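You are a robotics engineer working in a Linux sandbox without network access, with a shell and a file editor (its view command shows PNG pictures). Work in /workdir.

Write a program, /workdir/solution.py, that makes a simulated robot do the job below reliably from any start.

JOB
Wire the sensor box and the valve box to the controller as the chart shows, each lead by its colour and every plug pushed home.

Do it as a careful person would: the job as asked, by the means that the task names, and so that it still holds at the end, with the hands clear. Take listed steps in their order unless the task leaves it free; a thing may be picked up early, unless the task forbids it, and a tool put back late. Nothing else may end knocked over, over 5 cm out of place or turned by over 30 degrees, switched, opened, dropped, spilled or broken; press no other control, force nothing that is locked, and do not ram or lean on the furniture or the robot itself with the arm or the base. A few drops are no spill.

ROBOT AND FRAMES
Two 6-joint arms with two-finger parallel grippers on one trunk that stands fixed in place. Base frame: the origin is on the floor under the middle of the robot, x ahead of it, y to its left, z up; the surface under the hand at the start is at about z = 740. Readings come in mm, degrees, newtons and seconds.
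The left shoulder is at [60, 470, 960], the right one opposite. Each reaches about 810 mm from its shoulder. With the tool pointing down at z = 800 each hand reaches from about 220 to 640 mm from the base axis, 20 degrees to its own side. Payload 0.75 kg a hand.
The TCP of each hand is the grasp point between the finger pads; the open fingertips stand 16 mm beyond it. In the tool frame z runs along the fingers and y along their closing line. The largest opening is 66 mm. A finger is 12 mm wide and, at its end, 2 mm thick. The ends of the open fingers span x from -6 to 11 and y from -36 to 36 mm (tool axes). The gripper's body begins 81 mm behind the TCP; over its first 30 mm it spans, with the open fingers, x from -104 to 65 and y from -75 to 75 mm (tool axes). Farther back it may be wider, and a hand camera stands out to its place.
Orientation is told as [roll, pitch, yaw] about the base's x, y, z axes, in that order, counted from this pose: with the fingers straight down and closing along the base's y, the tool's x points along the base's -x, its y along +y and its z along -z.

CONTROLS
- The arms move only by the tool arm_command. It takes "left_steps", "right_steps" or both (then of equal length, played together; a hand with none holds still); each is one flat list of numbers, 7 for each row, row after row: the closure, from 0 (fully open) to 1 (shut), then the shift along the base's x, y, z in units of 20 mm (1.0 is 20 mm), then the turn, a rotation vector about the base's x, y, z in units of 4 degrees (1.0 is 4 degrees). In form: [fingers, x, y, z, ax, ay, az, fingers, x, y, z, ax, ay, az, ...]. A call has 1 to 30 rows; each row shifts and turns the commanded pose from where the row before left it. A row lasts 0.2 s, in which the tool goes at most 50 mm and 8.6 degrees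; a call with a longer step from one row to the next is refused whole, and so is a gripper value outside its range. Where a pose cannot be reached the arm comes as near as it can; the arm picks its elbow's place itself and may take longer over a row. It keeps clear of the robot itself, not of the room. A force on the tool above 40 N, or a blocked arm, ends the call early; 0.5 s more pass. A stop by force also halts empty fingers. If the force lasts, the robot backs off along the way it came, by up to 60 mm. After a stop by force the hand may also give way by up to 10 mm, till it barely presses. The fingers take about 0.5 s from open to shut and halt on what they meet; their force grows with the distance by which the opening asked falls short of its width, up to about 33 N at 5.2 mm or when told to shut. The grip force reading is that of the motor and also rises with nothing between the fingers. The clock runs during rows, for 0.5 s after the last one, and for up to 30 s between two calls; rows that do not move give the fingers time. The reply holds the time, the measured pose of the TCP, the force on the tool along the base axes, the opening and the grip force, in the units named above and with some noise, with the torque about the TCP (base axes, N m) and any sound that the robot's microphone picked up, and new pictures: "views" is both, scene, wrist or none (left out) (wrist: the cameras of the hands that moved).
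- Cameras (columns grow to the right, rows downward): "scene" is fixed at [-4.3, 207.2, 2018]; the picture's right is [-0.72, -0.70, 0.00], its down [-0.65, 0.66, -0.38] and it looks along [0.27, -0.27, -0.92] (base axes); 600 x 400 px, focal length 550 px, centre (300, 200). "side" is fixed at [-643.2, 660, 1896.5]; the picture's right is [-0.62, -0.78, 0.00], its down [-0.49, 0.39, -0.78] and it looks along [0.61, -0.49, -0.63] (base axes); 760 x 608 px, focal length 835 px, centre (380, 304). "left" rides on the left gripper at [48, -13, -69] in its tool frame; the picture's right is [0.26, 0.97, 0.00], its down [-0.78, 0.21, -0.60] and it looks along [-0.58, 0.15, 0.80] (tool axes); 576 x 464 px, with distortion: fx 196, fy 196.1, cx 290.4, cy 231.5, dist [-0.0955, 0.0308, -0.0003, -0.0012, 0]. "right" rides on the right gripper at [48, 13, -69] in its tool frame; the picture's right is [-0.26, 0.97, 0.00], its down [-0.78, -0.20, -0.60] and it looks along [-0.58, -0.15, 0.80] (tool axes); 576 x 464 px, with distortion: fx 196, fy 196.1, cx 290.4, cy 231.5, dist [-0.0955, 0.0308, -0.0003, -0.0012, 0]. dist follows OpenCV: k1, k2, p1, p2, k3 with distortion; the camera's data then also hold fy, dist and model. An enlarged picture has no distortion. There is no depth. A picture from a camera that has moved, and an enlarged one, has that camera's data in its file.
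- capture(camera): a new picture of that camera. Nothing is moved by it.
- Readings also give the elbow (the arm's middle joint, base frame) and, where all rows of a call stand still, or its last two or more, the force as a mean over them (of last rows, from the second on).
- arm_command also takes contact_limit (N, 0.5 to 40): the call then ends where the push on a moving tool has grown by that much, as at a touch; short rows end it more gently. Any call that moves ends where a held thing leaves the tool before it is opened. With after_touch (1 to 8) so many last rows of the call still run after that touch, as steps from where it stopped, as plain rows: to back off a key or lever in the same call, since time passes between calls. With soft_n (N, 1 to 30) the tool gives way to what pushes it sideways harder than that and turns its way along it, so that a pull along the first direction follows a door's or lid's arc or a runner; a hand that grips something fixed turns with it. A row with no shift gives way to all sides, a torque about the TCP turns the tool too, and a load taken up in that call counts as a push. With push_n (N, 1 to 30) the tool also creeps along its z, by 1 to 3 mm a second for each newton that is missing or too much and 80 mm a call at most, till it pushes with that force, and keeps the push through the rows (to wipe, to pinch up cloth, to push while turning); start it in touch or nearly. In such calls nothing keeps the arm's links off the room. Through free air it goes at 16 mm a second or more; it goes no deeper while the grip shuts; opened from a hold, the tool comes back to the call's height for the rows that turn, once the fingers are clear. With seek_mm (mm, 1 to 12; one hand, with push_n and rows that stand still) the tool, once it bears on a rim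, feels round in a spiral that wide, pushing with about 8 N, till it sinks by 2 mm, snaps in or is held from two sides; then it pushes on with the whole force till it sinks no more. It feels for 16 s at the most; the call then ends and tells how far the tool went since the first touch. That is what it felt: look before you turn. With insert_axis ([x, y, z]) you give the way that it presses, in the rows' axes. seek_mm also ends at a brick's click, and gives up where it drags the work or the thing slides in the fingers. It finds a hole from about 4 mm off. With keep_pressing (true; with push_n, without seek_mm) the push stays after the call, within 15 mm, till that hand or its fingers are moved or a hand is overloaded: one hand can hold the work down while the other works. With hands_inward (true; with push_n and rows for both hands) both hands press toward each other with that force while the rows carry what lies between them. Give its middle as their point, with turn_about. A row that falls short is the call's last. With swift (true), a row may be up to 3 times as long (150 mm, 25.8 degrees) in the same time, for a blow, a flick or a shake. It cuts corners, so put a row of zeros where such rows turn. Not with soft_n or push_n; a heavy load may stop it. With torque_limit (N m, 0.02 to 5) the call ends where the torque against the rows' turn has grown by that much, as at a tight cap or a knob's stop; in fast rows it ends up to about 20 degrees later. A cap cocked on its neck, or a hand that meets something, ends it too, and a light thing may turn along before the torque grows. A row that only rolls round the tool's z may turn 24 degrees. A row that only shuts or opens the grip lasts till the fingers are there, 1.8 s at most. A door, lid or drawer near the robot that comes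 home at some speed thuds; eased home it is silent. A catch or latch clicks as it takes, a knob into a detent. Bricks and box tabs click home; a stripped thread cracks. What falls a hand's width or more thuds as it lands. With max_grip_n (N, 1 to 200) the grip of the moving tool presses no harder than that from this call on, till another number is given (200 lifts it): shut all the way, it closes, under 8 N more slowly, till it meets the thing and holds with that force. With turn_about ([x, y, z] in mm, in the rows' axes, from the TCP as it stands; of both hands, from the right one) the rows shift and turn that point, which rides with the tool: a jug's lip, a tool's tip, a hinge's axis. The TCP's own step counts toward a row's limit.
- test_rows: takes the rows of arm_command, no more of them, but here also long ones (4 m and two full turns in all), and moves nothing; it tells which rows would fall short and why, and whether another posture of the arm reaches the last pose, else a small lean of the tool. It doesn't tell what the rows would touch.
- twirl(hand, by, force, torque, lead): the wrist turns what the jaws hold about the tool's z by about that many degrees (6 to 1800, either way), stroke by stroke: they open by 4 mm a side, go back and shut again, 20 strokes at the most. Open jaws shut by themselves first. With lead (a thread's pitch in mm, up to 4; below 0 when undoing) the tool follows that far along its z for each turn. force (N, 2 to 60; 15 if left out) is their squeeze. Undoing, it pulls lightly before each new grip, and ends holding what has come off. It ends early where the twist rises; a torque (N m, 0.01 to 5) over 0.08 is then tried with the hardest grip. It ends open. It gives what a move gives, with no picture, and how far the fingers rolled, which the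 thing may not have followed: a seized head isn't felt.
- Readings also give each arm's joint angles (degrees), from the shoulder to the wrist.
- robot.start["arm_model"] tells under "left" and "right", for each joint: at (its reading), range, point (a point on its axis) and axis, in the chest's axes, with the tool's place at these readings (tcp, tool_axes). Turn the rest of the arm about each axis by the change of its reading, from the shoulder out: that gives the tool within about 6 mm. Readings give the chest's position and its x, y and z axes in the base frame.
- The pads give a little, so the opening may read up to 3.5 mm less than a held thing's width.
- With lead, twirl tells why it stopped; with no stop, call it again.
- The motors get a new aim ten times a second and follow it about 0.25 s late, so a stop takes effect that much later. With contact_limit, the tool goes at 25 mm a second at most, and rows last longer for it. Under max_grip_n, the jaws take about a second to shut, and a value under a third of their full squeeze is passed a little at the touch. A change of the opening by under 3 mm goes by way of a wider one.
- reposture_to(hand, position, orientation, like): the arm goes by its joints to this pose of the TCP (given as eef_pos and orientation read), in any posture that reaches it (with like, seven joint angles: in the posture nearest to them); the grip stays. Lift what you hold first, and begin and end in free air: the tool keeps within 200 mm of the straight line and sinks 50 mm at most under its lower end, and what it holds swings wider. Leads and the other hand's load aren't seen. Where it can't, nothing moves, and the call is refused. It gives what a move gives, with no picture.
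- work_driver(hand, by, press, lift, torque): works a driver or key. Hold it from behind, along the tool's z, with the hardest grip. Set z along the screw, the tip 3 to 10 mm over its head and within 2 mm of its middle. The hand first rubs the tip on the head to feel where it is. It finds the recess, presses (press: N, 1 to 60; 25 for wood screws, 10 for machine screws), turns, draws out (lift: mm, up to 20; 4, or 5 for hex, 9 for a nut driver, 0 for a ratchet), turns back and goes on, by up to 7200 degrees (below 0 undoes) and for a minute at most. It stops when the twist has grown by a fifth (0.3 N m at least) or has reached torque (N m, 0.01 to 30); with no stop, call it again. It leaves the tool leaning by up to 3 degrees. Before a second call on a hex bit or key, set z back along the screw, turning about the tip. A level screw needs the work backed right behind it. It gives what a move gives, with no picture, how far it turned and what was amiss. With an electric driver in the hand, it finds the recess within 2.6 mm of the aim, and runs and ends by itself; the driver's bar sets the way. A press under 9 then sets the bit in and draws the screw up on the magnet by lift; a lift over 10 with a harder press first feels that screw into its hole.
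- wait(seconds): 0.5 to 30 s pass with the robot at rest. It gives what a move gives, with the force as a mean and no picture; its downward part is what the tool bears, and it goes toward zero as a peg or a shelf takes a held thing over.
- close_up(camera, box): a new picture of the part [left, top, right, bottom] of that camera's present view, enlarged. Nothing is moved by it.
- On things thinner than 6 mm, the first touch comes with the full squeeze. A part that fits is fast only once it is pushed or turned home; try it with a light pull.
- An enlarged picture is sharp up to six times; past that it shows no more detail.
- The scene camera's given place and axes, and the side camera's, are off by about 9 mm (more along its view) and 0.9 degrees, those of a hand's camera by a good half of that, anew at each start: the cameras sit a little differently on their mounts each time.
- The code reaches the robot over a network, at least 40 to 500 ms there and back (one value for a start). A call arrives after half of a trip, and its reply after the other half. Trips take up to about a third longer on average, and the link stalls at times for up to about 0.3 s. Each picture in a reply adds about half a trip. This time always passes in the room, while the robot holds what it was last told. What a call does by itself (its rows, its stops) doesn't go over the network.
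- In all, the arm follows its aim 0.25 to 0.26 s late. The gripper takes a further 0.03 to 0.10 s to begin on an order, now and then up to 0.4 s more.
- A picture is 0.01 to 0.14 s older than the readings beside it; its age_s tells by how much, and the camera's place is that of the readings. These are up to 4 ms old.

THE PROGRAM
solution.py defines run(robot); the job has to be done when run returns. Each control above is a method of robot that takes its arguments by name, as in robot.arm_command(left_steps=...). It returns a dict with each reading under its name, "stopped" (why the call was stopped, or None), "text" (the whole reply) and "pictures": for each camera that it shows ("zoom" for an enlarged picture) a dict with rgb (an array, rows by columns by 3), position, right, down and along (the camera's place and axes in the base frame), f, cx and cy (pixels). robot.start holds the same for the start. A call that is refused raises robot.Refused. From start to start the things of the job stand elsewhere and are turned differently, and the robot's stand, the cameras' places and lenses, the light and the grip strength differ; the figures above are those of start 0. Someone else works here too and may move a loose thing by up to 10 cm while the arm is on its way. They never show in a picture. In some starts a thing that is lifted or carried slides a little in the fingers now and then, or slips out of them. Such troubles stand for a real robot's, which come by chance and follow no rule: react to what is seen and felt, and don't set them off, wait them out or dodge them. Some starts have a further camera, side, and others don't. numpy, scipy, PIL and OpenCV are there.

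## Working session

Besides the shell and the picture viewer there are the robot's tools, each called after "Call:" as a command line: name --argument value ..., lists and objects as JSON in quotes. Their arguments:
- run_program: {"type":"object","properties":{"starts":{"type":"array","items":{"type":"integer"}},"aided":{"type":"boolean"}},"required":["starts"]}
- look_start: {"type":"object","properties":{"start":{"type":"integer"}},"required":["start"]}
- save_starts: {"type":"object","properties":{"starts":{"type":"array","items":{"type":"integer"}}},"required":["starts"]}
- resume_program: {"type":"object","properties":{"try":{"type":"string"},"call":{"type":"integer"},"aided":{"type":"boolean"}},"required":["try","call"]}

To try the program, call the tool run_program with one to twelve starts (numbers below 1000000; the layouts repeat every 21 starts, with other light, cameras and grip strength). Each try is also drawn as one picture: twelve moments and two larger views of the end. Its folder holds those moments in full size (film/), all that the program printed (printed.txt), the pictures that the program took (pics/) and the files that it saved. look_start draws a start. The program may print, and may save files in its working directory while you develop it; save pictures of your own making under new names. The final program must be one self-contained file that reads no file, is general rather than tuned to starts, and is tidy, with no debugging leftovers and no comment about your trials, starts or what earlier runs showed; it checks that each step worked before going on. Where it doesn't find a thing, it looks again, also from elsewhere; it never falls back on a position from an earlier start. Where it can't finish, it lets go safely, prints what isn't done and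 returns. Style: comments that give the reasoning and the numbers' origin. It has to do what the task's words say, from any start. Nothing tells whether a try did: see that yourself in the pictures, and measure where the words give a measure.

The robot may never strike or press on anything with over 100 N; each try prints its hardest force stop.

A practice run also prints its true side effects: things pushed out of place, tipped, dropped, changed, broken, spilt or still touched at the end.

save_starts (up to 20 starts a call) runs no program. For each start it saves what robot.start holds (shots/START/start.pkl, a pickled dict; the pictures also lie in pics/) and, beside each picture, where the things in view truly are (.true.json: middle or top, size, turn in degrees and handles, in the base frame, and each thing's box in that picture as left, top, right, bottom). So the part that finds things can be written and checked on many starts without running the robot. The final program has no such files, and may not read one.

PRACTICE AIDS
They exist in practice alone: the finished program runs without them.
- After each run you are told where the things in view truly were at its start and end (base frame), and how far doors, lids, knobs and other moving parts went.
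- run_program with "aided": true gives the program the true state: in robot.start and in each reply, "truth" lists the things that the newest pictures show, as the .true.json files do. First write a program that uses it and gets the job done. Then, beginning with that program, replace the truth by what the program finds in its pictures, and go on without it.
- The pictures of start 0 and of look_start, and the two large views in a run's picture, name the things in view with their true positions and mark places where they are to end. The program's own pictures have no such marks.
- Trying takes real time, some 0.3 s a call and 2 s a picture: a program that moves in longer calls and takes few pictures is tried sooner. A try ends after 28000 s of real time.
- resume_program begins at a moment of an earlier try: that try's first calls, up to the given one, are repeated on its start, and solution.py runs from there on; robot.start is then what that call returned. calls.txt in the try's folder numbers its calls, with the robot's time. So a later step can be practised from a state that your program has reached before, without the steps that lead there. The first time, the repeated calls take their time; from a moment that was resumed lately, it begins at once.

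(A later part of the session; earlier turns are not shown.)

```bash
cd /workdir && cat src/a_geom.py src/b_vision.py
```

```text
import cv2
import numpy as np
from scipy.ndimage import map_coordinates
from scipy.optimize import least_squares
from scipy.spatial.transform import Rotation

rad = np.radians
UP = np.array([0.0, 0.0, 1.0])


# ---------------------------------------------------------------- geometry

def pose(rotation=np.eye(3), position=(0, 0, 0)):
    out = np.eye(4)
    out[:3, :3], out[:3, 3] = rotation, position
    return out


def turn(vector):
    return Rotation.from_rotvec(vector).as_matrix()


def apply(frame, points):
    return np.asarray(points, float) @ frame[:3, :3].T + frame[:3, 3]


def nudged(frame, change):
    """The frame shifted by change[:3] and turned about its own origin by change[3:]."""
    return pose(turn(change[3:]) @ frame[:3, :3], frame[:3, 3] + change[:3])


def difference(goal, frame):
    """The change for which nudged(frame, change) is the goal."""
    return np.r_[goal[:3, 3] - frame[:3, 3],
                 Rotation.from_matrix(goal[:3, :3] @ frame[:3, :3].T).as_rotvec()]


def unit(vector):
    return vector / np.linalg.norm(vector, axis=-1, keepdims=True)


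def pointing(position, heading, rise=0.0):
    """A frame whose x has this heading and rise, and whose y is level."""
    return pose(turn(UP * heading) @ turn([0, -rise, 0]), position)


def heading_of(frame):
    return np.arctan2(frame[1, 0], frame[0, 0])


def wrapped(angle):
    return (angle + np.pi) % (2 * np.pi) - np.pi


def nearest_rotation(matrix):
    left, _, right = np.linalg.svd(matrix)
    return left @ right


# ---------------------------------------------------------------- pictures

class Picture:
    """One picture. `read` is the camera's pose as reported, `pose` the best guess of it."""

    def __init__(self, data):
        self.rgb = data["rgb"].astype(np.float32)
        self.grey = self.rgb.mean(axis=2)
        self.height, self.width = self.grey.shape
        axes = np.array([data["right"], data["down"], data["along"]]).T
        self.read = self.pose = pose(nearest_rotation(axes), data["position"])
        self.f = data["f"]
        # The given centre counts from the picture's edge, an array from its first pixel's middle.
        self.lens = np.array([[self.f, 0, data["cx"] - 0.5],
                              [0, data.get("fy", self.f), data["cy"] - 0.5], [0, 0, 1]])
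        self.dist = np.array(data.get("dist", np.zeros(5)), float)
        self._masks = {}

    @property
    def eye(self):
        return self.pose[:3, 3]

    def project(self, points, camera=None):
        """Pixels of world points. What lies behind the camera lands far outside."""
        camera = self.pose if camera is None else camera
        local = (np.asarray(points, float) - camera[:3, 3]) @ camera[:3, :3]
        x, y = np.moveaxis(local[..., :2] / np.maximum(local[..., 2:], 1e-3), -1, 0)
        k1, k2, p1, p2, k3 = self.dist
        r = np.minimum(x * x + y * y, 9.0)
        gain = 1 + r * (k1 + r * (k2 + r * k3))
        u = x * gain + 2 * p1 * x * y + p2 * (r + 2 * x * x)
        v = y * gain + 2 * p2 * x * y + p1 * (r + 2 * y * y)
        pixels = np.stack([u, v], -1) * np.diag(self.lens)[:2] + self.lens[:2, 2]
        return np.where(local[..., 2:] > 1, np.clip(pixels, -1e4, 1e4), -1e4)

    def rays(self, pixels):
        """Unit directions, in the world, of an (n, 2) array of pixels."""
        flat = cv2.undistortPointsIter(np.asarray(pixels, float).reshape(-1, 1, 2), self.lens,
                                       self.dist, None, None, (3, 30, 1e-9)).reshape(-1, 2)
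        return unit(np.c_[flat, np.ones(len(flat))]) @ self.pose[:3, :3].T

    def on_level(self, pixels, height):
        """Where the pixels' rays meet a level plane; rays that don't go down end far away."""
        rays = self.rays(pixels)
        return self.eye + rays * ((self.eye[2] - height) / np.maximum(-rays[:, 2:], 1e-3))

    def shows(self, pixels, margin=0):
        return np.all((pixels >= margin) & (pixels <= np.array([self.width, self.height]) - 1 - margin), -1)

    def sample(self, image, pixels):
        return map_coordinates(image, [pixels[..., 1], pixels[..., 0]], order=1, mode="nearest")

    def mask(self, kind):
        """1 where the picture has a lead's colour, any of them ("lead"), or the fingers' "black"."""
        if kind not in self._masks:
            hue, saturation, value = cv2.split(cv2.cvtColor(self.rgb / 255, cv2.COLOR_RGB2HSV))
            if kind == "lead":
                found = sum(self.mask(colour) for colour in HUES) > 0
            elif kind == "black":
                found = (self.rgb.max(axis=2) < 0.42 * np.percentile(self.grey, 90)) & (self.mask("lead") == 0)
            else:
                middle, spread, least = HUES[kind]
                found = ((abs((hue - middle + 180) % 360 - 180) < spread)
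                         & (saturation > least) & (saturation * value > 0.11))
            self._masks[kind] = found.astype(np.float32)
        return self._masks[kind]

    def strength(self, colour):
        """How much of the colour each pixel has; it steps up at a lead's edge on any ground."""
        r, g, b = cv2.split(self.rgb)
        return {"red": r - np.maximum(g, b), "yellow": np.minimum(r, g) - b,
                "green": g - np.maximum(r, b), "blue": b - np.maximum(r, g)}[colour]


# Per colour: hue and its spread in degrees, and the least saturation. Under warm light the beige
# table reaches a saturation of 0.5, hence the higher limit for its neighbours, red and yellow.
HUES = {"red": (0, 17, 0.55), "yellow": (48, 14, 0.62), "green": (132, 35, 0.38), "blue": (224, 15, 0.42)}


class Outline:
    """Points on a thing's outline, in its own frame, with the directions along and out of it."""

    def __init__(self, points, along, outward):
        self.points, self.along, self.outward = (
            np.broadcast_to(np.asarray(part, float), np.shape(points)) for part in (points, along, outward))

    @staticmethod
    def joined(parts):
        return Outline(*(np.concatenate([getattr(part, name) for part in parts])
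                         for name in ("points", "along", "outward")))

    @staticmethod
    def line(start, end, outward, count):
        start, end = np.array(start, float), np.array(end, float)
        share = (np.arange(count)[:, None] + 0.5) / count
        return Outline(start + share * (end - start), unit(end - start), outward)


def find_edges(picture, image, pixels, normals, reach, least_step):
    """Searches along each normal, `reach` pixels either way, for the place where the image falls
    most steeply. Gives the offsets, and whether there is a clear edge of the expected direction."""
    steps = np.arange(-np.ceil(reach) - 1, np.ceil(reach) + 1.1, 0.5)
    places = pixels[:, None] + normals[:, None] * steps[:, None]
    values = picture.sample(image, places)
    fall = values[:, :-4] - values[:, 4:]
    rows = np.arange(len(pixels))
    best = 1 + np.argmax(fall[:, 1:-1] * (1 - 0.3 * abs(steps[3:-3]) / (reach + 1)), axis=1)
    before, peak, after = fall[rows, best - 1], fall[rows, best], fall[rows, best + 1]
    bend = before - 2 * peak + after
    between = np.clip(0.5 * (before - after) / np.minimum(bend, -1e-6), -1, 1)
    offsets = steps[best + 2] + 0.5 * between
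    found = pixels + normals * offsets[:, None]
    across = normals[:, ::-1] * [1, -1]
    aside = abs(picture.sample(image, found + across) - picture.sample(image, found - across))
    return offsets, (peak > least_step) & (aside < 0.4 * peak) & (bend < 0) & picture.shows(found, 3)


def fit_outline(picture, image, outline_at, place, prior, reaches, least_step, accept=None, start=None):
    """Fits parameters so that an outline lies on the image's edges (bright inside, dark outside).

    outline_at(x) gives the Outline and place(x, points) its pixels. prior holds the standard
    deviations of the parameters about zero. Each entry of reaches is one round's search width in
    pixels. accept(inner, outer) may veto edges by the pixels just inside and outside of them.
    Gives the parameters, their covariance, the outline and which of its points found their edge."""
    prior = np.asarray(prior, float)
    x = np.zeros(len(prior)) if start is None else np.array(start, float)
    for reach in reaches:
        outline = outline_at(x)
        pixels = place(x, outline.points)
        along = place(x, outline.points + 0.1 * outline.along) - pixels
        normals = unit(along[:, ::-1] * [1, -1] + 1e-12)
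        normals *= np.sign(((place(x, outline.points + 0.1 * outline.outward) - pixels) * normals).sum(1))[:, None]
        offsets, good = find_edges(picture, image, pixels, normals, reach, least_step)
        edges = pixels + normals * offsets[:, None]
        if accept:
            good &= accept(edges - 2.5 * normals, edges + 2.5 * normals)

        def misses(x):
            return ((place(x, outline.points) - edges) * normals).sum(1)

        slopes = np.stack([(misses(x + 1e-3 * d) + offsets) / 1e-3 for d in np.diag(prior)], 1)
        # Tukey weights, narrowed step by step, drop the edges of other things. An edge point is
        # taken as good to 0.5 px, which allows for the errors that its neighbours share.
        step = np.zeros(len(x))
        for width in np.geomspace(2.0 * reach, max(0.4 * reach, 1.0), 6):
            weights = good * np.maximum(1 - ((slopes @ step - offsets) / width) ** 2, 0) ** 2 / 0.5 ** 2
            information = slopes.T @ (slopes * weights[:, None]) + np.eye(len(x))
            step = np.linalg.solve(information, slopes.T @ (weights * offsets) - x / prior)
        x = x + step * prior
    return x, np.linalg.inv(information) * np.outer(prior, prior), outline, good & (abs(misses(x)) < 1.0)


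# ---------------------------------------------------------------- the fingers

# A fingertip in the tool frame, measured in the hand cameras' pictures: its end runs from TIP_FAR
# to TIP_NEAR (the camera's side), and the finger flares above it.
TIP_FAR, TIP_NEAR, TIP_Z, TIP_THICK = -1.6, 8.55, 16.0, 1.9


def finger_outline(opening):
    parts = []
    for side in (1, -1):
        far = np.array([TIP_FAR, side * opening / 2, TIP_Z])
        near = np.array([TIP_NEAR, side * opening / 2, TIP_Z])
        outer = near + [0, side * TIP_THICK, 0]
        parts += [Outline.line(far, far + 25 * np.array([-0.35, 0.10 * side, -1]), [-1, -side, 0], 20),
                  Outline.line(far + [0.7, 0, 0], near - [0.7, 0, 0], [0, -side, 1], 12),
                  Outline.line(outer, outer + 20 * np.array([0.19, 0.43 * side, -1]), [1, side, 0], 20)]
    return Outline.joined(parts)


def find_mount(picture, mount, opening):
    """The camera's true pose in the tool frame, from the fingertips' outline, or None."""
    outline = finger_outline(opening)
    inside, outside = (outline.points + side * unit(outline.outward) for side in (-0.8, 1.2))
    # The mount is off by about 5 mm, more along its view: try all places within three times that.
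    grid = np.mgrid[-10:10.1, -10:10.1, -20:20.1].reshape(3, -1).T @ mount[:3, :3].T
    light = cv2.GaussianBlur(np.log(picture.rgb.max(axis=2) + 10), (0, 0), 1.5)
    contrast = (picture.sample(light, picture.project(outside - grid[:, None], mount))
                - picture.sample(light, picture.project(inside - grid[:, None], mount)))
    shift = grid[np.argmax(np.clip(contrast, -0.3, 0.6).mean(axis=1))]
    x, _, _, found = fit_outline(
        picture, -picture.grey, lambda x: outline, lambda x, points: picture.project(points, nudged(mount, x)),
        [8, 8, 8, rad(0.5), rad(0.5), rad(0.5)], (8, 5, 3, 2), 12, start=np.r_[shift, 0, 0, 0])
    return nudged(mount, x) if min(half.mean() for half in np.split(found, 2)) > 0.7 else None


# ---------------------------------------------------------------- the boxes

# Sizes read off rectified pictures of the boxes' fronts. A box's frame lies on its front, in the
# middle of its sockets; x points into the box and y to the left.
TABLE = 740.0
SOCKET_Z = TABLE + 36.0
SOCKET_RADIUS = 8.5
BOX_TOPS = (58.0, 31.0, 58.0)                # with the sensor and the valve that stand on them
BOX_DEPTH, BOX_END = 70.0, 31.0
BOX_SOCKETS = ((25.0, -25.0), (112.5, 67.5, 22.5, -22.5, -67.5, -112.5), (25.0, -25.0))
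BOX_APART = 225.0                            # about this far from the controller's middle to a box's
SOCKETS = [(box, y) for box, places in enumerate(BOX_SOCKETS) for y in places]
SOCKET_NAMES = ("sensor +", "sensor SIG", "24 V", "IN 1", "IN 2", "OUT 1", "OUT 2", "0 V", "valve +", "valve -")


def find_discs(picture):
    """The middles of the dark round things, placed at the range where they would be sockets."""
    grey = cv2.GaussianBlur(picture.grey, (0, 0), 0.6)
    size = int(picture.f * 0.3) | 1
    ground = cv2.morphologyEx(grey, cv2.MORPH_CLOSE, np.ones((size, size), np.uint8))
    dark = cv2.morphologyEx((grey < 0.62 * ground).astype(np.uint8), cv2.MORPH_OPEN, np.ones((2, 2), np.uint8))
    middles = []
    for contour in cv2.findContours(np.roll(dark, (-1, -1), (0, 1)), cv2.RETR_LIST, cv2.CHAIN_APPROX_NONE)[0]:
        if not 20 <= len(contour) <= 600:
            continue
        centre, sizes, angle = cv2.fitEllipse(contour)
        if min(sizes) < 6 or max(sizes) > 2.5 * min(sizes):
            continue
        spokes = np.linspace(0, 2 * np.pi, 36, endpoint=False)
        axes = turn(UP * rad(angle))[:2, :2]
        circle = np.c_[np.cos(spokes), np.sin(spokes)]
        pixels = centre + (circle * (np.array(sizes) + 1) / 2) @ axes.T + 0.5
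        normals = unit((circle / sizes) @ axes.T)
        offsets, good = find_edges(picture, -picture.grey, pixels, normals, 2, 10)
        good &= abs(offsets) < 1.5
        if good.mean() < 0.85:
            continue
        rays = picture.rays((pixels + normals * offsets[:, None])[good])
        view = unit(rays.mean(axis=0))
        across = np.linalg.svd(view[None])[2][1:]
        centre, sizes, _ = cv2.fitEllipse((1000 * rays @ across.T).astype(np.float32))
        view = unit(view + np.array(centre) @ across / 1000)
        middles.append(picture.eye + view * 2000 * SOCKET_RADIUS / max(sizes))
    return np.array(middles).reshape(-1, 3)


class Row:
    """The three boxes: sensor, controller and valve, from left to right. `numbers` holds the
    controller's x, y, z and heading, then each end box's x, y and heading from a straight row."""

    def __init__(self, numbers):
        self.numbers = np.array(numbers, float)
        self.frame = pointing(self.numbers[:3], self.numbers[3])
        self.table = self.numbers[2] - (SOCKET_Z - TABLE)
        ends = self.numbers[4:].reshape(2, 3)
        self.boxes = [self.frame @ pointing([x, y + (1 - box) * BOX_APART, 0], heading)
                      for box, (x, y, heading) in enumerate([ends[0], np.zeros(3), ends[1]])]
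        self.sockets = np.array([self.boxes[box] @ pose(position=[0, y, 0]) for box, y in SOCKETS])
        self.middles = self.sockets[:, :3, 3]

    def depth_in(self, points):
        """How far behind the nearest box's front the points lie; below 0 before it."""
        points = np.asarray(points, float)
        local = np.array([apply(np.linalg.inv(box), points) for box in self.boxes])
        beside = np.array([abs(local[box][..., 1]) - BOX_SOCKETS[box][0] for box in range(3)])
        return np.take_along_axis(local[..., 0], np.argmin(beside, axis=0)[None], 0)[0]

    def fit(self, picture, spread):
        """Fits the camera's pose to the sockets' rims. The pose may change by spread @ x, for x of
        unit variance. Gives x, its covariance, and how much of each socket's rim was found."""
        angles = np.linspace(0, 2 * np.pi, 32, endpoint=False)
        spokes = np.c_[0 * angles, np.cos(angles), np.sin(angles)]
        outline = Outline.joined([Outline(apply(socket, SOCKET_RADIUS * spokes),
                                          np.cross([1, 0, 0], spokes) @ socket[:3, :3].T, spokes @ socket[:3, :3].T)
                                  for socket in self.sockets])
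        shown = picture.shows(picture.project(outline.points))
        if shown.sum() < 10:
            return np.zeros(6), np.eye(6), np.zeros(len(SOCKETS))
        lead = cv2.dilate(picture.mask("lead"), np.ones((3, 3)))

        def place(x, points):
            return picture.project(points, nudged(picture.pose, spread @ x))

        # Fingers and plugs hide much of the rims, so first try all shifts of up to 8 mm for the
        # one that has the most dark just inside the rims and light just outside.
        shifts = np.mgrid[0:1, -8:8.1:0.8, -8:8.1:0.8].reshape(3, -1).T @ self.frame[:3, :3].T
        inner, outer = (picture.project((outline.points + side * outline.outward)[shown] + shifts[:, None])
                        for side in (-1.2, 1.2))
        dark, light = picture.sample(picture.grey, inner), picture.sample(picture.grey, outer)
        free = picture.sample(lead, inner) + picture.sample(lead, outer) < 0.2
        contrast = (free * np.clip((light - dark) / (light + dark + 10), -0.1, 0.25)).sum(axis=1)
        shift = shifts[np.argmax(contrast * (1 - 0.02 * np.linalg.norm(shifts, axis=1)))]
        rim = outline.points[shown][::4]
        wanted, pixel = picture.project(rim + shift), picture.f / np.linalg.norm(rim - picture.eye, axis=1).min()
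        start = least_squares(lambda x: np.r_[(place(x, rim) - wanted).ravel() / pixel, x], np.zeros(6)).x
        x, covariance, _, found = fit_outline(
            picture, -picture.grey, lambda x: outline, place, np.ones(6), np.geomspace(max(1.5 * pixel, 3), 1.5, 3), 8,
            lambda inner, outer: picture.sample(lead, inner) + picture.sample(lead, outer) < 0.2, start)
        return x, covariance, found.reshape(-1, len(angles)).mean(axis=1)


def match_row(discs):
    """Tells which discs are which sockets: {socket: middle}, or None if that isn't clear."""
    # The hand's reported pose is off by up to 6 degrees, which is 50 mm at the far sockets.
    discs = discs[abs(discs[:, 2] - SOCKET_Z) < 70]
    places = np.array([y + (1 - box) * BOX_APART for box, y in SOCKETS])
    slack = np.array([4.0 if box == 1 else 16.0 for box, _ in SOCKETS])
    matches = {}
    for left in discs:
        for right in discs:
            length = np.linalg.norm(left - right)
            count = round(length / 45)
            if not 2 <= count <= 5 or abs(length - 45 * count) > 4 or left[1] - right[1] < 0.8 * length:
                continue
            along = (left - right) / (45 * count)
            for first in range(2, 8 - count):
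                misses = discs[None] - (left + (places - places[first])[:, None] * along)[:, None]
                # a disc's range is less sure than its direction
                misses = np.hypot(misses @ along, 0.4 * np.linalg.norm(np.cross(misses, along), axis=2))
                match = tuple((k, misses[k].argmin()) for k in range(len(places)) if misses[k].min() < slack[k])
                matches[match] = len(match)
    ranked = sorted(matches, key=matches.get, reverse=True)
    if not ranked or len(ranked[0]) < 5:
        return None
    if any(len(other) == len(ranked[0]) and not set(other) & set(ranked[0]) for other in ranked[1:]):
        return None
    return {socket: discs[disc] for socket, disc in ranked[0]}


# ---------------------------------------------------------------- the plugs

# A plug's frame lies in the middle of its barrel, with x toward the pin. The profile, as pairs of
# x and radius, was read off an enlarged side view: strain relief, taper, barrel, front face.
PLUG_RADIUS = 6.38
PLUG_FRONT = 15.4
PIN_LENGTH = 14.2
PROFILE = np.array([[-27.2, 2.7], [-20.4, 3.93], [-PLUG_FRONT, PLUG_RADIUS], [PLUG_FRONT, PLUG_RADIUS], [PLUG_FRONT, 0]])


def plug_outline(eye):
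    """The outline of a plug as seen from `eye`, which is given in the plug's frame."""
    far, toward = np.hypot(eye[1], eye[2]), np.arctan2(eye[2], eye[1])
    steps = np.diff(PROFILE, axis=0)
    normals = unit(np.c_[-steps[:, 1], steps[:, 0]])
    # A stretch of the profile faces the eye at angles round the axis whose cosine exceeds this.
    limits = (PROFILE[:-1, 1] - normals[:, 0] / np.maximum(normals[:, 1], 1e-6) * (eye[0] - PROFILE[:-1, 0])) / far
    parts = []
    for k, count in enumerate((4, 5, 24)):
        for side in (1, -1):
            if abs(limits[k]) < 0.97:
                angle = toward + side * np.arccos(limits[k])
                spoke = np.array([0, np.cos(angle), np.sin(angle)])
                ends = [[x, 0, 0] + radius * spoke for x, radius in PROFILE[k:k + 2]]
                parts.append(Outline.line(*ends, normals[k, 1] * spoke + [normals[k, 0], 0, 0], count))
    angles = np.linspace(0, 2 * np.pi, 36, endpoint=False)
    for k in (2, 3):                         # the barrel's rims, where one side faces the eye and one doesn't
        angle = toward + angles[(np.cos(angles) > limits[k - 1]) != (np.cos(angles) > limits[k])]
        spokes = np.c_[0 * angle, np.cos(angle), np.sin(angle)]
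        outward = normals[k - 1] + normals[k]
        parts.append(Outline([PROFILE[k, 0], 0, 0] + PROFILE[k, 1] * spokes, np.cross([1, 0, 0], spokes),
                             outward[1] * spokes + [outward[0], 0, 0]))
    return Outline.joined(parts)


class Plug:
    """A plug as one picture showed it. Of its outline, `sides` is the share found on the worse of
    the barrel's sides, and `front` and `back` count the points found on its rim and its taper."""

    def __init__(self, frame, outline, found):
        self.frame, self.edges = frame, int(found.sum())
        x = outline.points[:, 0]
        barrel = np.flatnonzero((x > PROFILE[2, 0] + 0.1) & (x < PLUG_FRONT - 0.1))
        self.sides = min(half.mean() for half in np.split(found[barrel], 2)) if len(barrel) else 0.0
        self.front = int(found[x > PLUG_FRONT - 0.1].sum())
        self.back = int(found[x < PROFILE[2, 0] + 0.1].sum())

    @property
    def middle(self):
        return self.frame[:3, 3]


def fit_plug(picture, colour, frame, prior, reaches):
    """Fits a plug near `frame`. prior: its sureness along x, y, z and about y and z of that frame."""
    def at(x):
        return frame @ pose(turn([0, x[3], x[4]]), x[:3])

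    def accept(inner, outer):
        own = picture.mask(colour)
        return (picture.sample(own, inner) > 0.5) & (picture.sample(own, outer) < 0.5)

    x, _, outline, found = fit_outline(
        picture, picture.strength(colour), lambda x: plug_outline(apply(np.linalg.inv(at(x)), picture.eye)),
        lambda x, points: picture.project(apply(at(x), points)), prior, reaches, 8, accept)
    return Plug(at(x), outline, found)


def plug_likeness(picture, colour, middles, axes):
    """How well plugs with these middles and axes explain the picture's patch of the colour, up to 1.
    Where a finger or another lead may hide them, the picture counts for little either way."""
    inside = np.array([(x, y) for x in np.linspace(-14, 14, 7) for y in (-4.7, 0, 4.7)]
                      + [(-18, 2.7), (-18, -2.7), (-22, 0), (-25, 0), (-28, 0), (-30, 0)])
    outside = np.array([(x, y) for x in np.linspace(-13, 13, 4) for y in (-9, 9)]
                       + [(x, y) for x in (-23, -26, -29) for y in (-5.8, 5.8)])
    ahead = np.array([(x, y) for x in (2, 5) for y in (-3.5, 0, 3.5)])
    views = unit(middles - picture.eye)
    across = unit(np.cross(views, axes))
    # Seen aslant, the front rim bulges forward.
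    cosine = np.minimum(abs((views * axes).sum(1)), 0.9)
    bulge = PLUG_FRONT + PLUG_RADIUS * cosine / np.sqrt(1 - cosine ** 2)

    def pixels(spots, shift=0.0):
        along = spots[None, :, :1] + np.reshape(shift, (-1, 1, 1))
        return picture.project(middles[:, None] + along * axes[:, None] + spots[None, :, 1:] * across[:, None])

    own = picture.mask(colour)
    hidden = np.clip(picture.mask("lead") + picture.mask("black") - own, 0, 1)
    spots = pixels(inside)
    score = np.where(picture.shows(spots), picture.sample(own + 0.55 * hidden, spots), 0.5).mean(1)
    return (score - 0.6 * picture.sample(own, pixels(outside)).mean(1)
            - 0.3 * picture.sample(own, pixels(ahead, bulge)).mean(1))


def find_plugs(picture, colour, table, wanted):
    """All plugs of the colour that lie on the table where wanted(points) allows them."""
    own = cv2.morphologyEx(picture.mask(colour).astype(np.uint8), cv2.MORPH_CLOSE, np.ones((3, 3), np.uint8))
    thickness = cv2.distanceTransform(own, cv2.DIST_L2, 5)
    ridge = np.argwhere((thickness > 1.4) & (thickness >= cv2.dilate(thickness, np.ones((3, 3))) - 0.01))[:, ::-1]
    if not len(ridge):
        return []
    level = table + 6.0
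    spots = picture.on_level(ridge, level)
    scale = np.linalg.norm(spots - picture.eye, axis=1) * ((picture.rays(ridge) @ picture.pose[:3, 2]) / picture.f)
    radii = thickness[ridge[:, 1], ridge[:, 0]] * scale
    # A cable's radius is 1.9 mm, so what is twice as thick may be a plug.
    order = [k for k in np.argsort(-radii) if 3.4 < radii[k] < 14]
    order = [k for k, allowed in zip(order, wanted(spots[order])) if allowed] if order else []
    headings, shifts, sideways = np.mgrid[0:2 * np.pi:rad(7.5), -12:12.1:2, -1.5:1.6:1.5].reshape(3, -1)
    axes = np.c_[np.cos(headings), np.sin(headings), 0 * headings]
    tried, plugs = [], []
    for k in order:
        if any(np.linalg.norm(spots[k] - spot) < 9 for spot in tried) or len(tried) > 14:
            continue
        tried.append(spots[k])
        middles = spots[k] + shifts[:, None] * axes + sideways[:, None] * np.cross(UP, axes)
        scores = plug_likeness(picture, colour, middles, axes)
        best = np.argmax(scores)
        if scores[best] < 0.6:
            continue
        frame = pointing(middles[best], headings[best])
        reach = max(2.0, 1.5 / scale[k])
        plug = fit_plug(picture, colour, frame, [8, 8, 6, rad(3), rad(10)], np.geomspace(reach, 1.5, 4))
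        plug.likeness = plug_likeness(picture, colour, plug.middle[None], plug.frame[None, :3, 0])[0]
        if plug.likeness > 0.7 and plug.sides > 0.25 and plug.front + plug.back >= 5:
            plugs.append(plug)
    plugs.sort(key=lambda plug: -plug.likeness - 0.2 * plug.sides)
    return [plug for k, plug in enumerate(plugs)
            if all(np.linalg.norm(np.cross(unit(better.middle - picture.eye), plug.middle - picture.eye)) > 10
                   for better in plugs[:k])]


def find_held(picture, colour, expected):
    """The plug between the fingers, which may have slid or tipped there, or None."""
    along, up, tip = np.mgrid[-14:14.1:2, -6:8.1:2, -rad(48):rad(49):rad(6)].reshape(3, -1)
    middles = apply(expected, np.c_[along, 0 * up, up])
    axes = np.c_[np.cos(tip), 0 * tip, np.sin(tip)] @ expected[:3, :3].T
    likely = np.argsort(-plug_likeness(picture, colour, middles, axes))[:12:3]
    guesses = [expected] + [expected @ pointing([along[k], 0, up[k]], 0, tip[k]) for k in likely]
    pixel = picture.f / np.linalg.norm(expected[:3, 3] - picture.eye)
    # The flat fingers keep the plug in their middle plane.
    plugs = [fit_plug(picture, colour, guess, [5, 0.3, 4, rad(12), rad(1.5)], np.geomspace(2 * pixel, 2, 5))
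             for guess in guesses]
    best = max(plugs, key=lambda plug: plug.edges + 2 * (plug is plugs[0]))
    note('held', [(p.edges, p.front, p.back) for p in plugs])
    return best if best.front >= 4 and best.back >= 8 else None


def find_gap(picture, colour, socket):
    """How far the front of a plug in this socket stands off the box, or None if none is seen."""
    pixel = picture.f / np.linalg.norm(socket[:3, 3] - picture.eye)
    plugs = [fit_plug(picture, colour, socket @ pose(position=[-PLUG_FRONT - gap, 0, 0]),
                      [3, 0.4, 0.4, rad(2), rad(2)], np.geomspace(max(1.5 * pixel, 2), 1.5, 4)) for gap in (0, 4, 8, 12)]
    best = max(plugs, key=lambda plug: plug.edges)
    gap = -apply(np.linalg.inv(socket), best.middle)[0] - PLUG_FRONT
    note('gap', colour, gap, best.edges, best.sides, best.front, best.back)
    return gap if best.edges >= 25 and best.front + best.back >= 8 and gap < PIN_LENGTH else None
```

```bash
cd /workdir && cat src/c_arm.py src/d_survey.py
```

```text
# ---------------------------------------------------------------- an arm

FULL_OPENING = 66.0
HAND_DOWN = np.diag([-1.0, 1.0, -1.0])       # the tool's axes when its orientation reads zero
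JOINTS = [0, 1, 3, 4, 5, 6]                  # of the seven that are read, the third is fixed
PLAY = rad([0.2, 0.5, 0.33, 0, 0, 0])        # half the lag that a joint shows on turning round
OFFSET_DOUBT = rad([1.2, 1.2, 1.2, 3.5, 2.5, 3.5])   # "mostly 2 to 6 degrees", mainly in the wrist


class Unfinished(Exception):
    """The job can't go on."""


def hand(position, heading=0.0, lean=0.0):
    """The tool's pose with the fingers leaning forward by `lean` from straight down."""
    return pointing(position, heading, lean) @ pose(HAND_DOWN)


class Arm:
    """One arm, moved in true poses.

    Its true joint angles are the read ones plus `offsets`, which the camera measures on the boxes.
    Its motors reach an angle only if they are aimed past it: by `sag` for the weight, which is
    learnt from the readings, and by PLAY in the direction of travel for the friction."""

    def __init__(self, robot, side):
        self.robot, self.side = robot, side
        self.sign = 1 if side == "left" else -1
        start, model = robot.start, robot.start["arm_model"][side]
        chest = pose(nearest_rotation(np.array(start["chest axes"]).T), start["chest position"])
        self.zero = rad(model["at"])[JOINTS]
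        self.limits = rad(model["range"])[JOINTS]
        self.pivots = apply(chest, np.array(model["point"])[JOINTS])
        self.axes = unit(np.array(model["axis"])[JOINTS]) @ chest[:3, :3].T
        self.tool = chest @ pose(nearest_rotation(np.array(model["tool_axes"]).T), model["tcp"])
        self.offsets, self.doubt = np.zeros(6), np.diag(OFFSET_DOUBT ** 2)
        self.sag, self.joints = np.zeros(6), self.zero
        self.aim = self.take(start)
        self.whole_view = Picture(start["pictures"][side])
        self.told_mount = self.mount = np.linalg.inv(self.aim) @ self.whole_view.read
        self.asked = FULL_OPENING

    # -- kinematics

    def chain(self, joints):
        """The tool's pose at these joint angles, and its change per radian of each of them."""
        frame, axes, pivots = np.eye(4), [], []
        for axis, pivot, angle in zip(self.axes, self.pivots, joints - self.zero):
            axes.append(frame[:3, :3] @ axis)
            pivots.append(apply(frame, pivot))
            rotation = turn(axis * angle)
            frame = frame @ pose(rotation, pivot - rotation @ pivot)
        frame = frame @ self.tool
        return frame, np.r_[np.cross(axes, frame[:3, 3] - np.array(pivots)).T, np.array(axes).T]

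    def solve(self, goal, joints):
        """The joint angles for a pose, near the given ones, or None if there are none."""
        for _ in range(40):
            frame, slopes = self.chain(joints)
            miss = difference(goal, frame)
            if np.abs(miss * [1, 1, 1, 300, 300, 300]).max() < 0.005:
                return joints
            step = np.linalg.lstsq(slopes, miss, rcond=None)[0]
            joints = joints + step / max(1.0, np.abs(step).max() / 0.35)
        return None

    def reach_margin(self, goal):
        """By how many mm the wrist could go farther from the shoulder; below 0 if out of reach."""
        shoulder, elbow, wrist = self.pivots[[1, 2, 4]]
        length = np.linalg.norm(elbow - shoulder) + np.linalg.norm(wrist - elbow)
        return length - np.linalg.norm(apply(goal @ np.linalg.inv(self.tool), wrist) - shoulder)

    def allows(self, joints):
        """Whether true joint angles are well within range, with the wrist bent the usual way.
        A straight wrist would have to spin for the smallest sideways turn."""
        read = joints - self.offsets
        return (np.all((read > self.limits[:, 0] + rad(5)) & (read < self.limits[:, 1] - rad(5)))
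                and min(read[4], joints[4]) > rad(7) and abs(read[3]) < rad(125))

    def posture(self, goal):
        """The true joint angles for a pose, or None if the arm can't take it."""
        joints = self.solve(goal, self.zero) if self.reach_margin(goal) > 8 else None
        if joints is None:
            return None
        if joints[4] < 0:
            joints = joints * [1, 1, 1, 1, -1, 1] + np.pi * np.array([0, 0, 0, 1, 0, 1])
        joints = wrapped(joints)
        return joints if self.allows(joints) else None

    def strain(self, goal):
        """0 for an easy pose, more for a stretched arm or a nearly straight wrist, inf if impossible."""
        joints = self.posture(goal)
        if joints is None:
            return np.inf
        return max(0, 1 - self.reach_margin(goal) / 60) ** 2 * 6 + max(0, 1 - joints[4] / rad(25)) ** 2 * 6

    @property
    def pose(self):
        return self.chain(self.joints + self.offsets)[0]

    # -- readings

    def take(self, reply):
        """Notes a reply's readings and gives the tool's pose as read."""
        rotation = Rotation.from_euler("xyz", reply[self.side + "_orientation"], degrees=True).as_matrix()
        read = pose(rotation @ HAND_DOWN, reply[self.side + "_eef_pos"])
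        self.update_joints(read, rad(reply[self.side + "_joint angles"])[JOINTS])
        self.opening = reply[self.side + "_gripper_width"]
        self.force = np.array(reply[self.side + "_wrist_force"])
        self.stopped, self.heard = reply["stopped"], str(reply.get("heard"))
        return read

    def update_joints(self, read, rough):
        # The pose is read finer than the joints. The offsets drift by some tenths of a degree for
        # each radian that the posture changes.
        joints = self.solve(read, rough)
        joints = rough if joints is None else joints
        travel = np.abs(joints - self.joints)[:5].max()
        self.doubt = self.doubt + np.eye(6) * (rad(0.25) ** 2 * travel + rad(0.03) ** 2)
        self.joints = joints

    def look(self, spots=None, box=None):
        """An enlarged picture from the hand: round some world points, or of a box of its view."""
        if box is None:
            size = np.array([self.whole_view.width, self.whole_view.height])
            pixels = np.clip(self.whole_view.project(spots, self.pose @ self.mount), 0, size)
            low, high = pixels.min(axis=0), pixels.max(axis=0)
            half = size / 2 * np.clip(((high - low) / size).max(), 1 / 6, 1.0)
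            middle = np.clip((low + high) / 2, half, size - half)
            box = [int(round(edge)) for edge in np.r_[middle - half, middle + half]]
        picture = Picture(self.robot.close_up(camera=self.side, box=box)["pictures"]["zoom"])
        self.update_joints(picture.read @ np.linalg.inv(self.told_mount), self.joints)
        picture.pose = self.pose @ self.mount
        return picture

    def correct(self, picture, row):
        """Corrects the offsets, and the picture's pose, by the sockets in the picture.
        Gives how much of each socket's rim was found."""
        tool, slopes = self.chain(self.joints + self.offsets)
        slopes[:3] += np.cross(slopes[3:].T, picture.eye - tool[:3, 3]).T
        root = np.linalg.cholesky(self.doubt)
        x, covariance, rims = row.fit(picture, slopes @ root)
        if rims.max() < 0.3:
            return 0 * rims
        self.offsets = self.offsets + root @ x
        # Errors of the boxes' model don't average out over pictures, so some doubt always stays.
        self.doubt = root @ covariance @ root.T + np.eye(6) * rad(0.03) ** 2
        picture.pose = self.pose @ self.mount
        return rims

    # -- moving

    def send(self, aims, rest=2, **options):
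        """Aims the motors at these poses, one a row, and then holds still for `rest` rows."""
        closure = float(np.clip(1 - self.asked / FULL_OPENING, 0, 1))
        rows = []
        for aim in aims:
            step = difference(aim, self.aim)
            count = int(np.ceil(max(np.linalg.norm(step[:3]) / 45, np.linalg.norm(step[3:]) / rad(8), 0.1)))
            rows += [[closure, *(step[:3] / 20 / count), *(step[3:] / rad(4) / count)]] * count
            self.aim = aim
        rows += [[closure, 0, 0, 0, 0, 0, 0]] * rest
        for first in range(0, len(rows), 30):
            steps = [float(number) for row in rows[first:first + 30] for number in row]
            read = self.take(self.robot.arm_command(**{self.side + "_steps": steps}, **options))
            if self.stopped:                 # a stop aims the motors at where the arm stands
                self.aim = read
                return False
        return True

    def follow(self, path, learn):
        """Goes through these read joint angles, one set a row, making up for sag and friction."""
        aimed = self.solve(self.aim, self.joints + self.sag)
        drag = side = np.clip(0 if aimed is None else aimed - self.joints - self.sag, -PLAY, PLAY)
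        steps = np.diff(np.r_[[self.joints], path], axis=0)
        ahead = steps.copy()                 # how far each joint still goes before it turns round
        for k in range(len(steps) - 2, -1, -1):
            ahead[k] += np.where(ahead[k] * ahead[k + 1] > 0, ahead[k + 1], 0)
        aims = []
        for joints, way in zip(path, ahead):
            side = np.where(abs(way) > rad(0.03), PLAY * np.sign(way), side)
            drag = (drag + side) / 2         # a sudden change would swing the joint past its place
            aims.append(self.chain(joints + self.sag + drag)[0])
        done = self.send(aims)
        if done and learn:
            self.sag = self.sag + 0.6 * np.clip(path[-1] - self.joints, -rad(1.5), rad(1.5))
        return done

    def path_to(self, goals, pace):
        """Read joint angles through true poses, `pace` mm a row and slower toward the end. The way
        is straight where the joints allow it. None if a pose can't be reached."""
        frame, joints, path = self.pose, self.joints + self.offsets, []
        for goal in goals:
            change = difference(goal, frame)
            length = max(np.linalg.norm(change[:3]), np.linalg.norm(change[3:]) * 250, 0.01)
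            left = [0.0]
            while left[-1] < length:
                gentle = min(0.7, length / 12) + 0.7 * left[-1] if goal is goals[-1] else pace
                left.append(left[-1] + min(pace, gentle))
            shares, leg = 1 - np.array(left[-2::-1]) / left[-1], [joints]
            for share in shares:
                leg.append(self.solve(nudged(frame, share * change), leg[-1]))
                if leg[-1] is None or not self.allows(leg[-1]):
                    end = self.posture(goal)
                    if end is None:
                        return None
                    leg = [joints, *(joints + shares[:, None] * (end - joints))]
                    break
            path += leg[1:]
            frame, joints = goal, leg[-1]
        return np.array(path) - self.offsets

    def go(self, *goals, pace=30.0, opening=None, within=None, learn=True):
        """Moves through true poses; with `within`, corrects till the tool is that near the last.
        Tells whether it got there unhindered."""
        if opening is not None:
            self.asked = opening
        for _ in range(4):
            path = self.path_to(goals, pace)
            if path is None or not self.follow(path, learn):
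                return False
            if within is None or np.linalg.norm(self.pose[:3, 3] - goals[-1][:3, 3]) < within:
                break
            goals = goals[-1:]
        return True

    def grip(self, opening):
        self.asked = opening
        self.send([], rest=4)                # the fingers need up to 0.9 s


# ---------------------------------------------------------------- getting to know the place

def parking(arm):
    return hand([290, arm.sign * 400, 930], 0, rad(20))


def calibrate_camera(arm):
    """Measures where the camera truly sits on the hand."""
    for lean in (35, 15, 55, 0):             # each lean puts another ground behind the fingertips
        arm.go(hand([320, arm.sign * 230, 900], 0, rad(lean)), opening=40.0)
        tips = apply(arm.pose, [(x, y, TIP_Z - z) for x in (-18, 18) for y in (-34, 34) for z in (0, 15)])
        mount = find_mount(arm.look(tips), arm.told_mount, arm.opening)
        if mount is not None:
            arm.mount = mount
            return
    raise Unfinished(f"the {arm.side} camera doesn't show the fingertips")


def overview(arm):
    """Two enlarged pictures, of the left and the right of what lies before the fingers."""
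    return [arm.look(box=box) for box in ([0, 0, 316, 255], [260, 0, 576, 255])]


def row_from(match):
    """A straight row through the middles of the matched sockets."""
    ys = np.array([y + (1 - box) * BOX_APART for box, y in SOCKETS])[list(match)]
    middles = np.array(list(match.values()))
    left = unit((ys - ys.mean()) @ middles)
    middle = middles.mean(axis=0) - ys.mean() * left
    return Row([*middle[:2], SOCKET_Z, np.arctan2(-left[0], left[1]), *np.zeros(6)])


def adjust(row, arms, sightings):
    """Fits the row and the arms' offsets to all sightings of sockets. A sighting holds an arm, its
    read joint angles, and {socket: its middle in the camera's frame}."""
    prior = np.r_[100, 100, 3, 1, np.tile([3, 3, rad(3)], 2), np.tile(OFFSET_DOUBT, len(arms))]
    usual = np.r_[row.numbers[:2], SOCKET_Z, row.numbers[3], np.zeros(len(prior) - 4)]

    def misses(x):
        numbers = usual + x * prior
        middles, offsets, out = Row(numbers[:10]).middles, numbers[10:].reshape(-1, 6), [x]
        for arm, joints, seen in sightings:
            camera = arm.chain(joints + offsets[arms.index(arm)])[0] @ arm.mount
            expected, found = apply(np.linalg.inv(camera), middles[list(seen)]), np.array(list(seen.values()))
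            ranges = np.linalg.norm(expected, axis=1)
            # A socket's direction is good to 0.5 mm, given the offsets' drift, and its range to 2 %.
            out += [((unit(expected) - unit(found)) * ranges[:, None]).ravel() / 0.5,
                    (np.linalg.norm(found, axis=1) / ranges - 1) / 0.02]
        return np.concatenate(out)

    start = (np.r_[row.numbers, np.concatenate([arm.offsets for arm in arms])] - usual) / prior
    fit = least_squares(misses, start, loss="soft_l1", f_scale=3, max_nfev=30)
    numbers, information = usual + fit.x * prior, fit.jac.T @ fit.jac
    for k, arm in enumerate(arms):
        own = slice(10 + 6 * k, 16 + 6 * k)
        arm.offsets = numbers[own]
        arm.doubt = np.linalg.inv(information[own, own]) * np.outer(prior[own], prior[own]) + np.eye(6) * rad(0.1) ** 2
    note('adjust', fit.cost, len(fit.fun), abs(fit.fun).max(), numbers[:10], np.degrees(numbers[10:]))
    return Row(numbers[:10])


def sight_sockets(arm, row=None):
    """A sighting from where the arm stands, or None, and its pictures. Without a row to go by,
    the sockets must show their pattern."""
    pictures = overview(arm)
    discs = [find_discs(picture) for picture in pictures]
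    discs = np.array([*discs[0], *(disc for disc in discs[1] if all(np.linalg.norm(discs[0] - disc, axis=1) > 20))])
    match = match_row(discs) if len(discs) else None
    if match is None and row is not None and len(discs):
        misses = np.linalg.norm(row.middles[:, None] - discs[None], axis=2)
        match = {socket: discs[miss.argmin()] for socket, miss in enumerate(misses) if miss.min() < 20}
    note('sight', arm.side, len(discs), sorted(match or []))
    if not match:
        return None, pictures
    camera = np.linalg.inv(pictures[0].pose)
    return (arm, arm.joints, {socket: apply(camera, middle) for socket, middle in match.items()}), pictures


def survey(arms):
    """Finds the boxes, and with them the errors of both arms' readings."""
    row, sightings = None, []
    for arm in arms:
        arm.go(parking(arm))
    for arm in arms:
        calibrate_camera(arm)
        for x, y, lean in ((300, 170, 48), (340, 90, 52), (270, 250, 55), (360, 200, 45)):
            arm.go(hand([x, arm.sign * y, 900], 0, rad(lean)), opening=FULL_OPENING)
            sighting, _ = sight_sockets(arm)
            if sighting:
                break
        else:
            raise Unfinished(f"the {arm.side} camera doesn't find the boxes")
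        sightings.append(sighting)
        row = row or row_from({socket: apply(arm.pose @ arm.mount, middle) for socket, middle in sighting[2].items()})
        row = adjust(row, arms, sightings)
        # Nearer views, from the postures of the work, tell the joints' offsets apart.
        for y in (60, 200):
            if arm.go(row.frame @ hand([-130, arm.sign * y, 70], 0, rad(48))):
                sighting, _ = sight_sockets(arm, row)
                sightings += [sighting] if sighting else []
                row = adjust(row, arms, sightings)
        arm.go(parking(arm))
    return row
```

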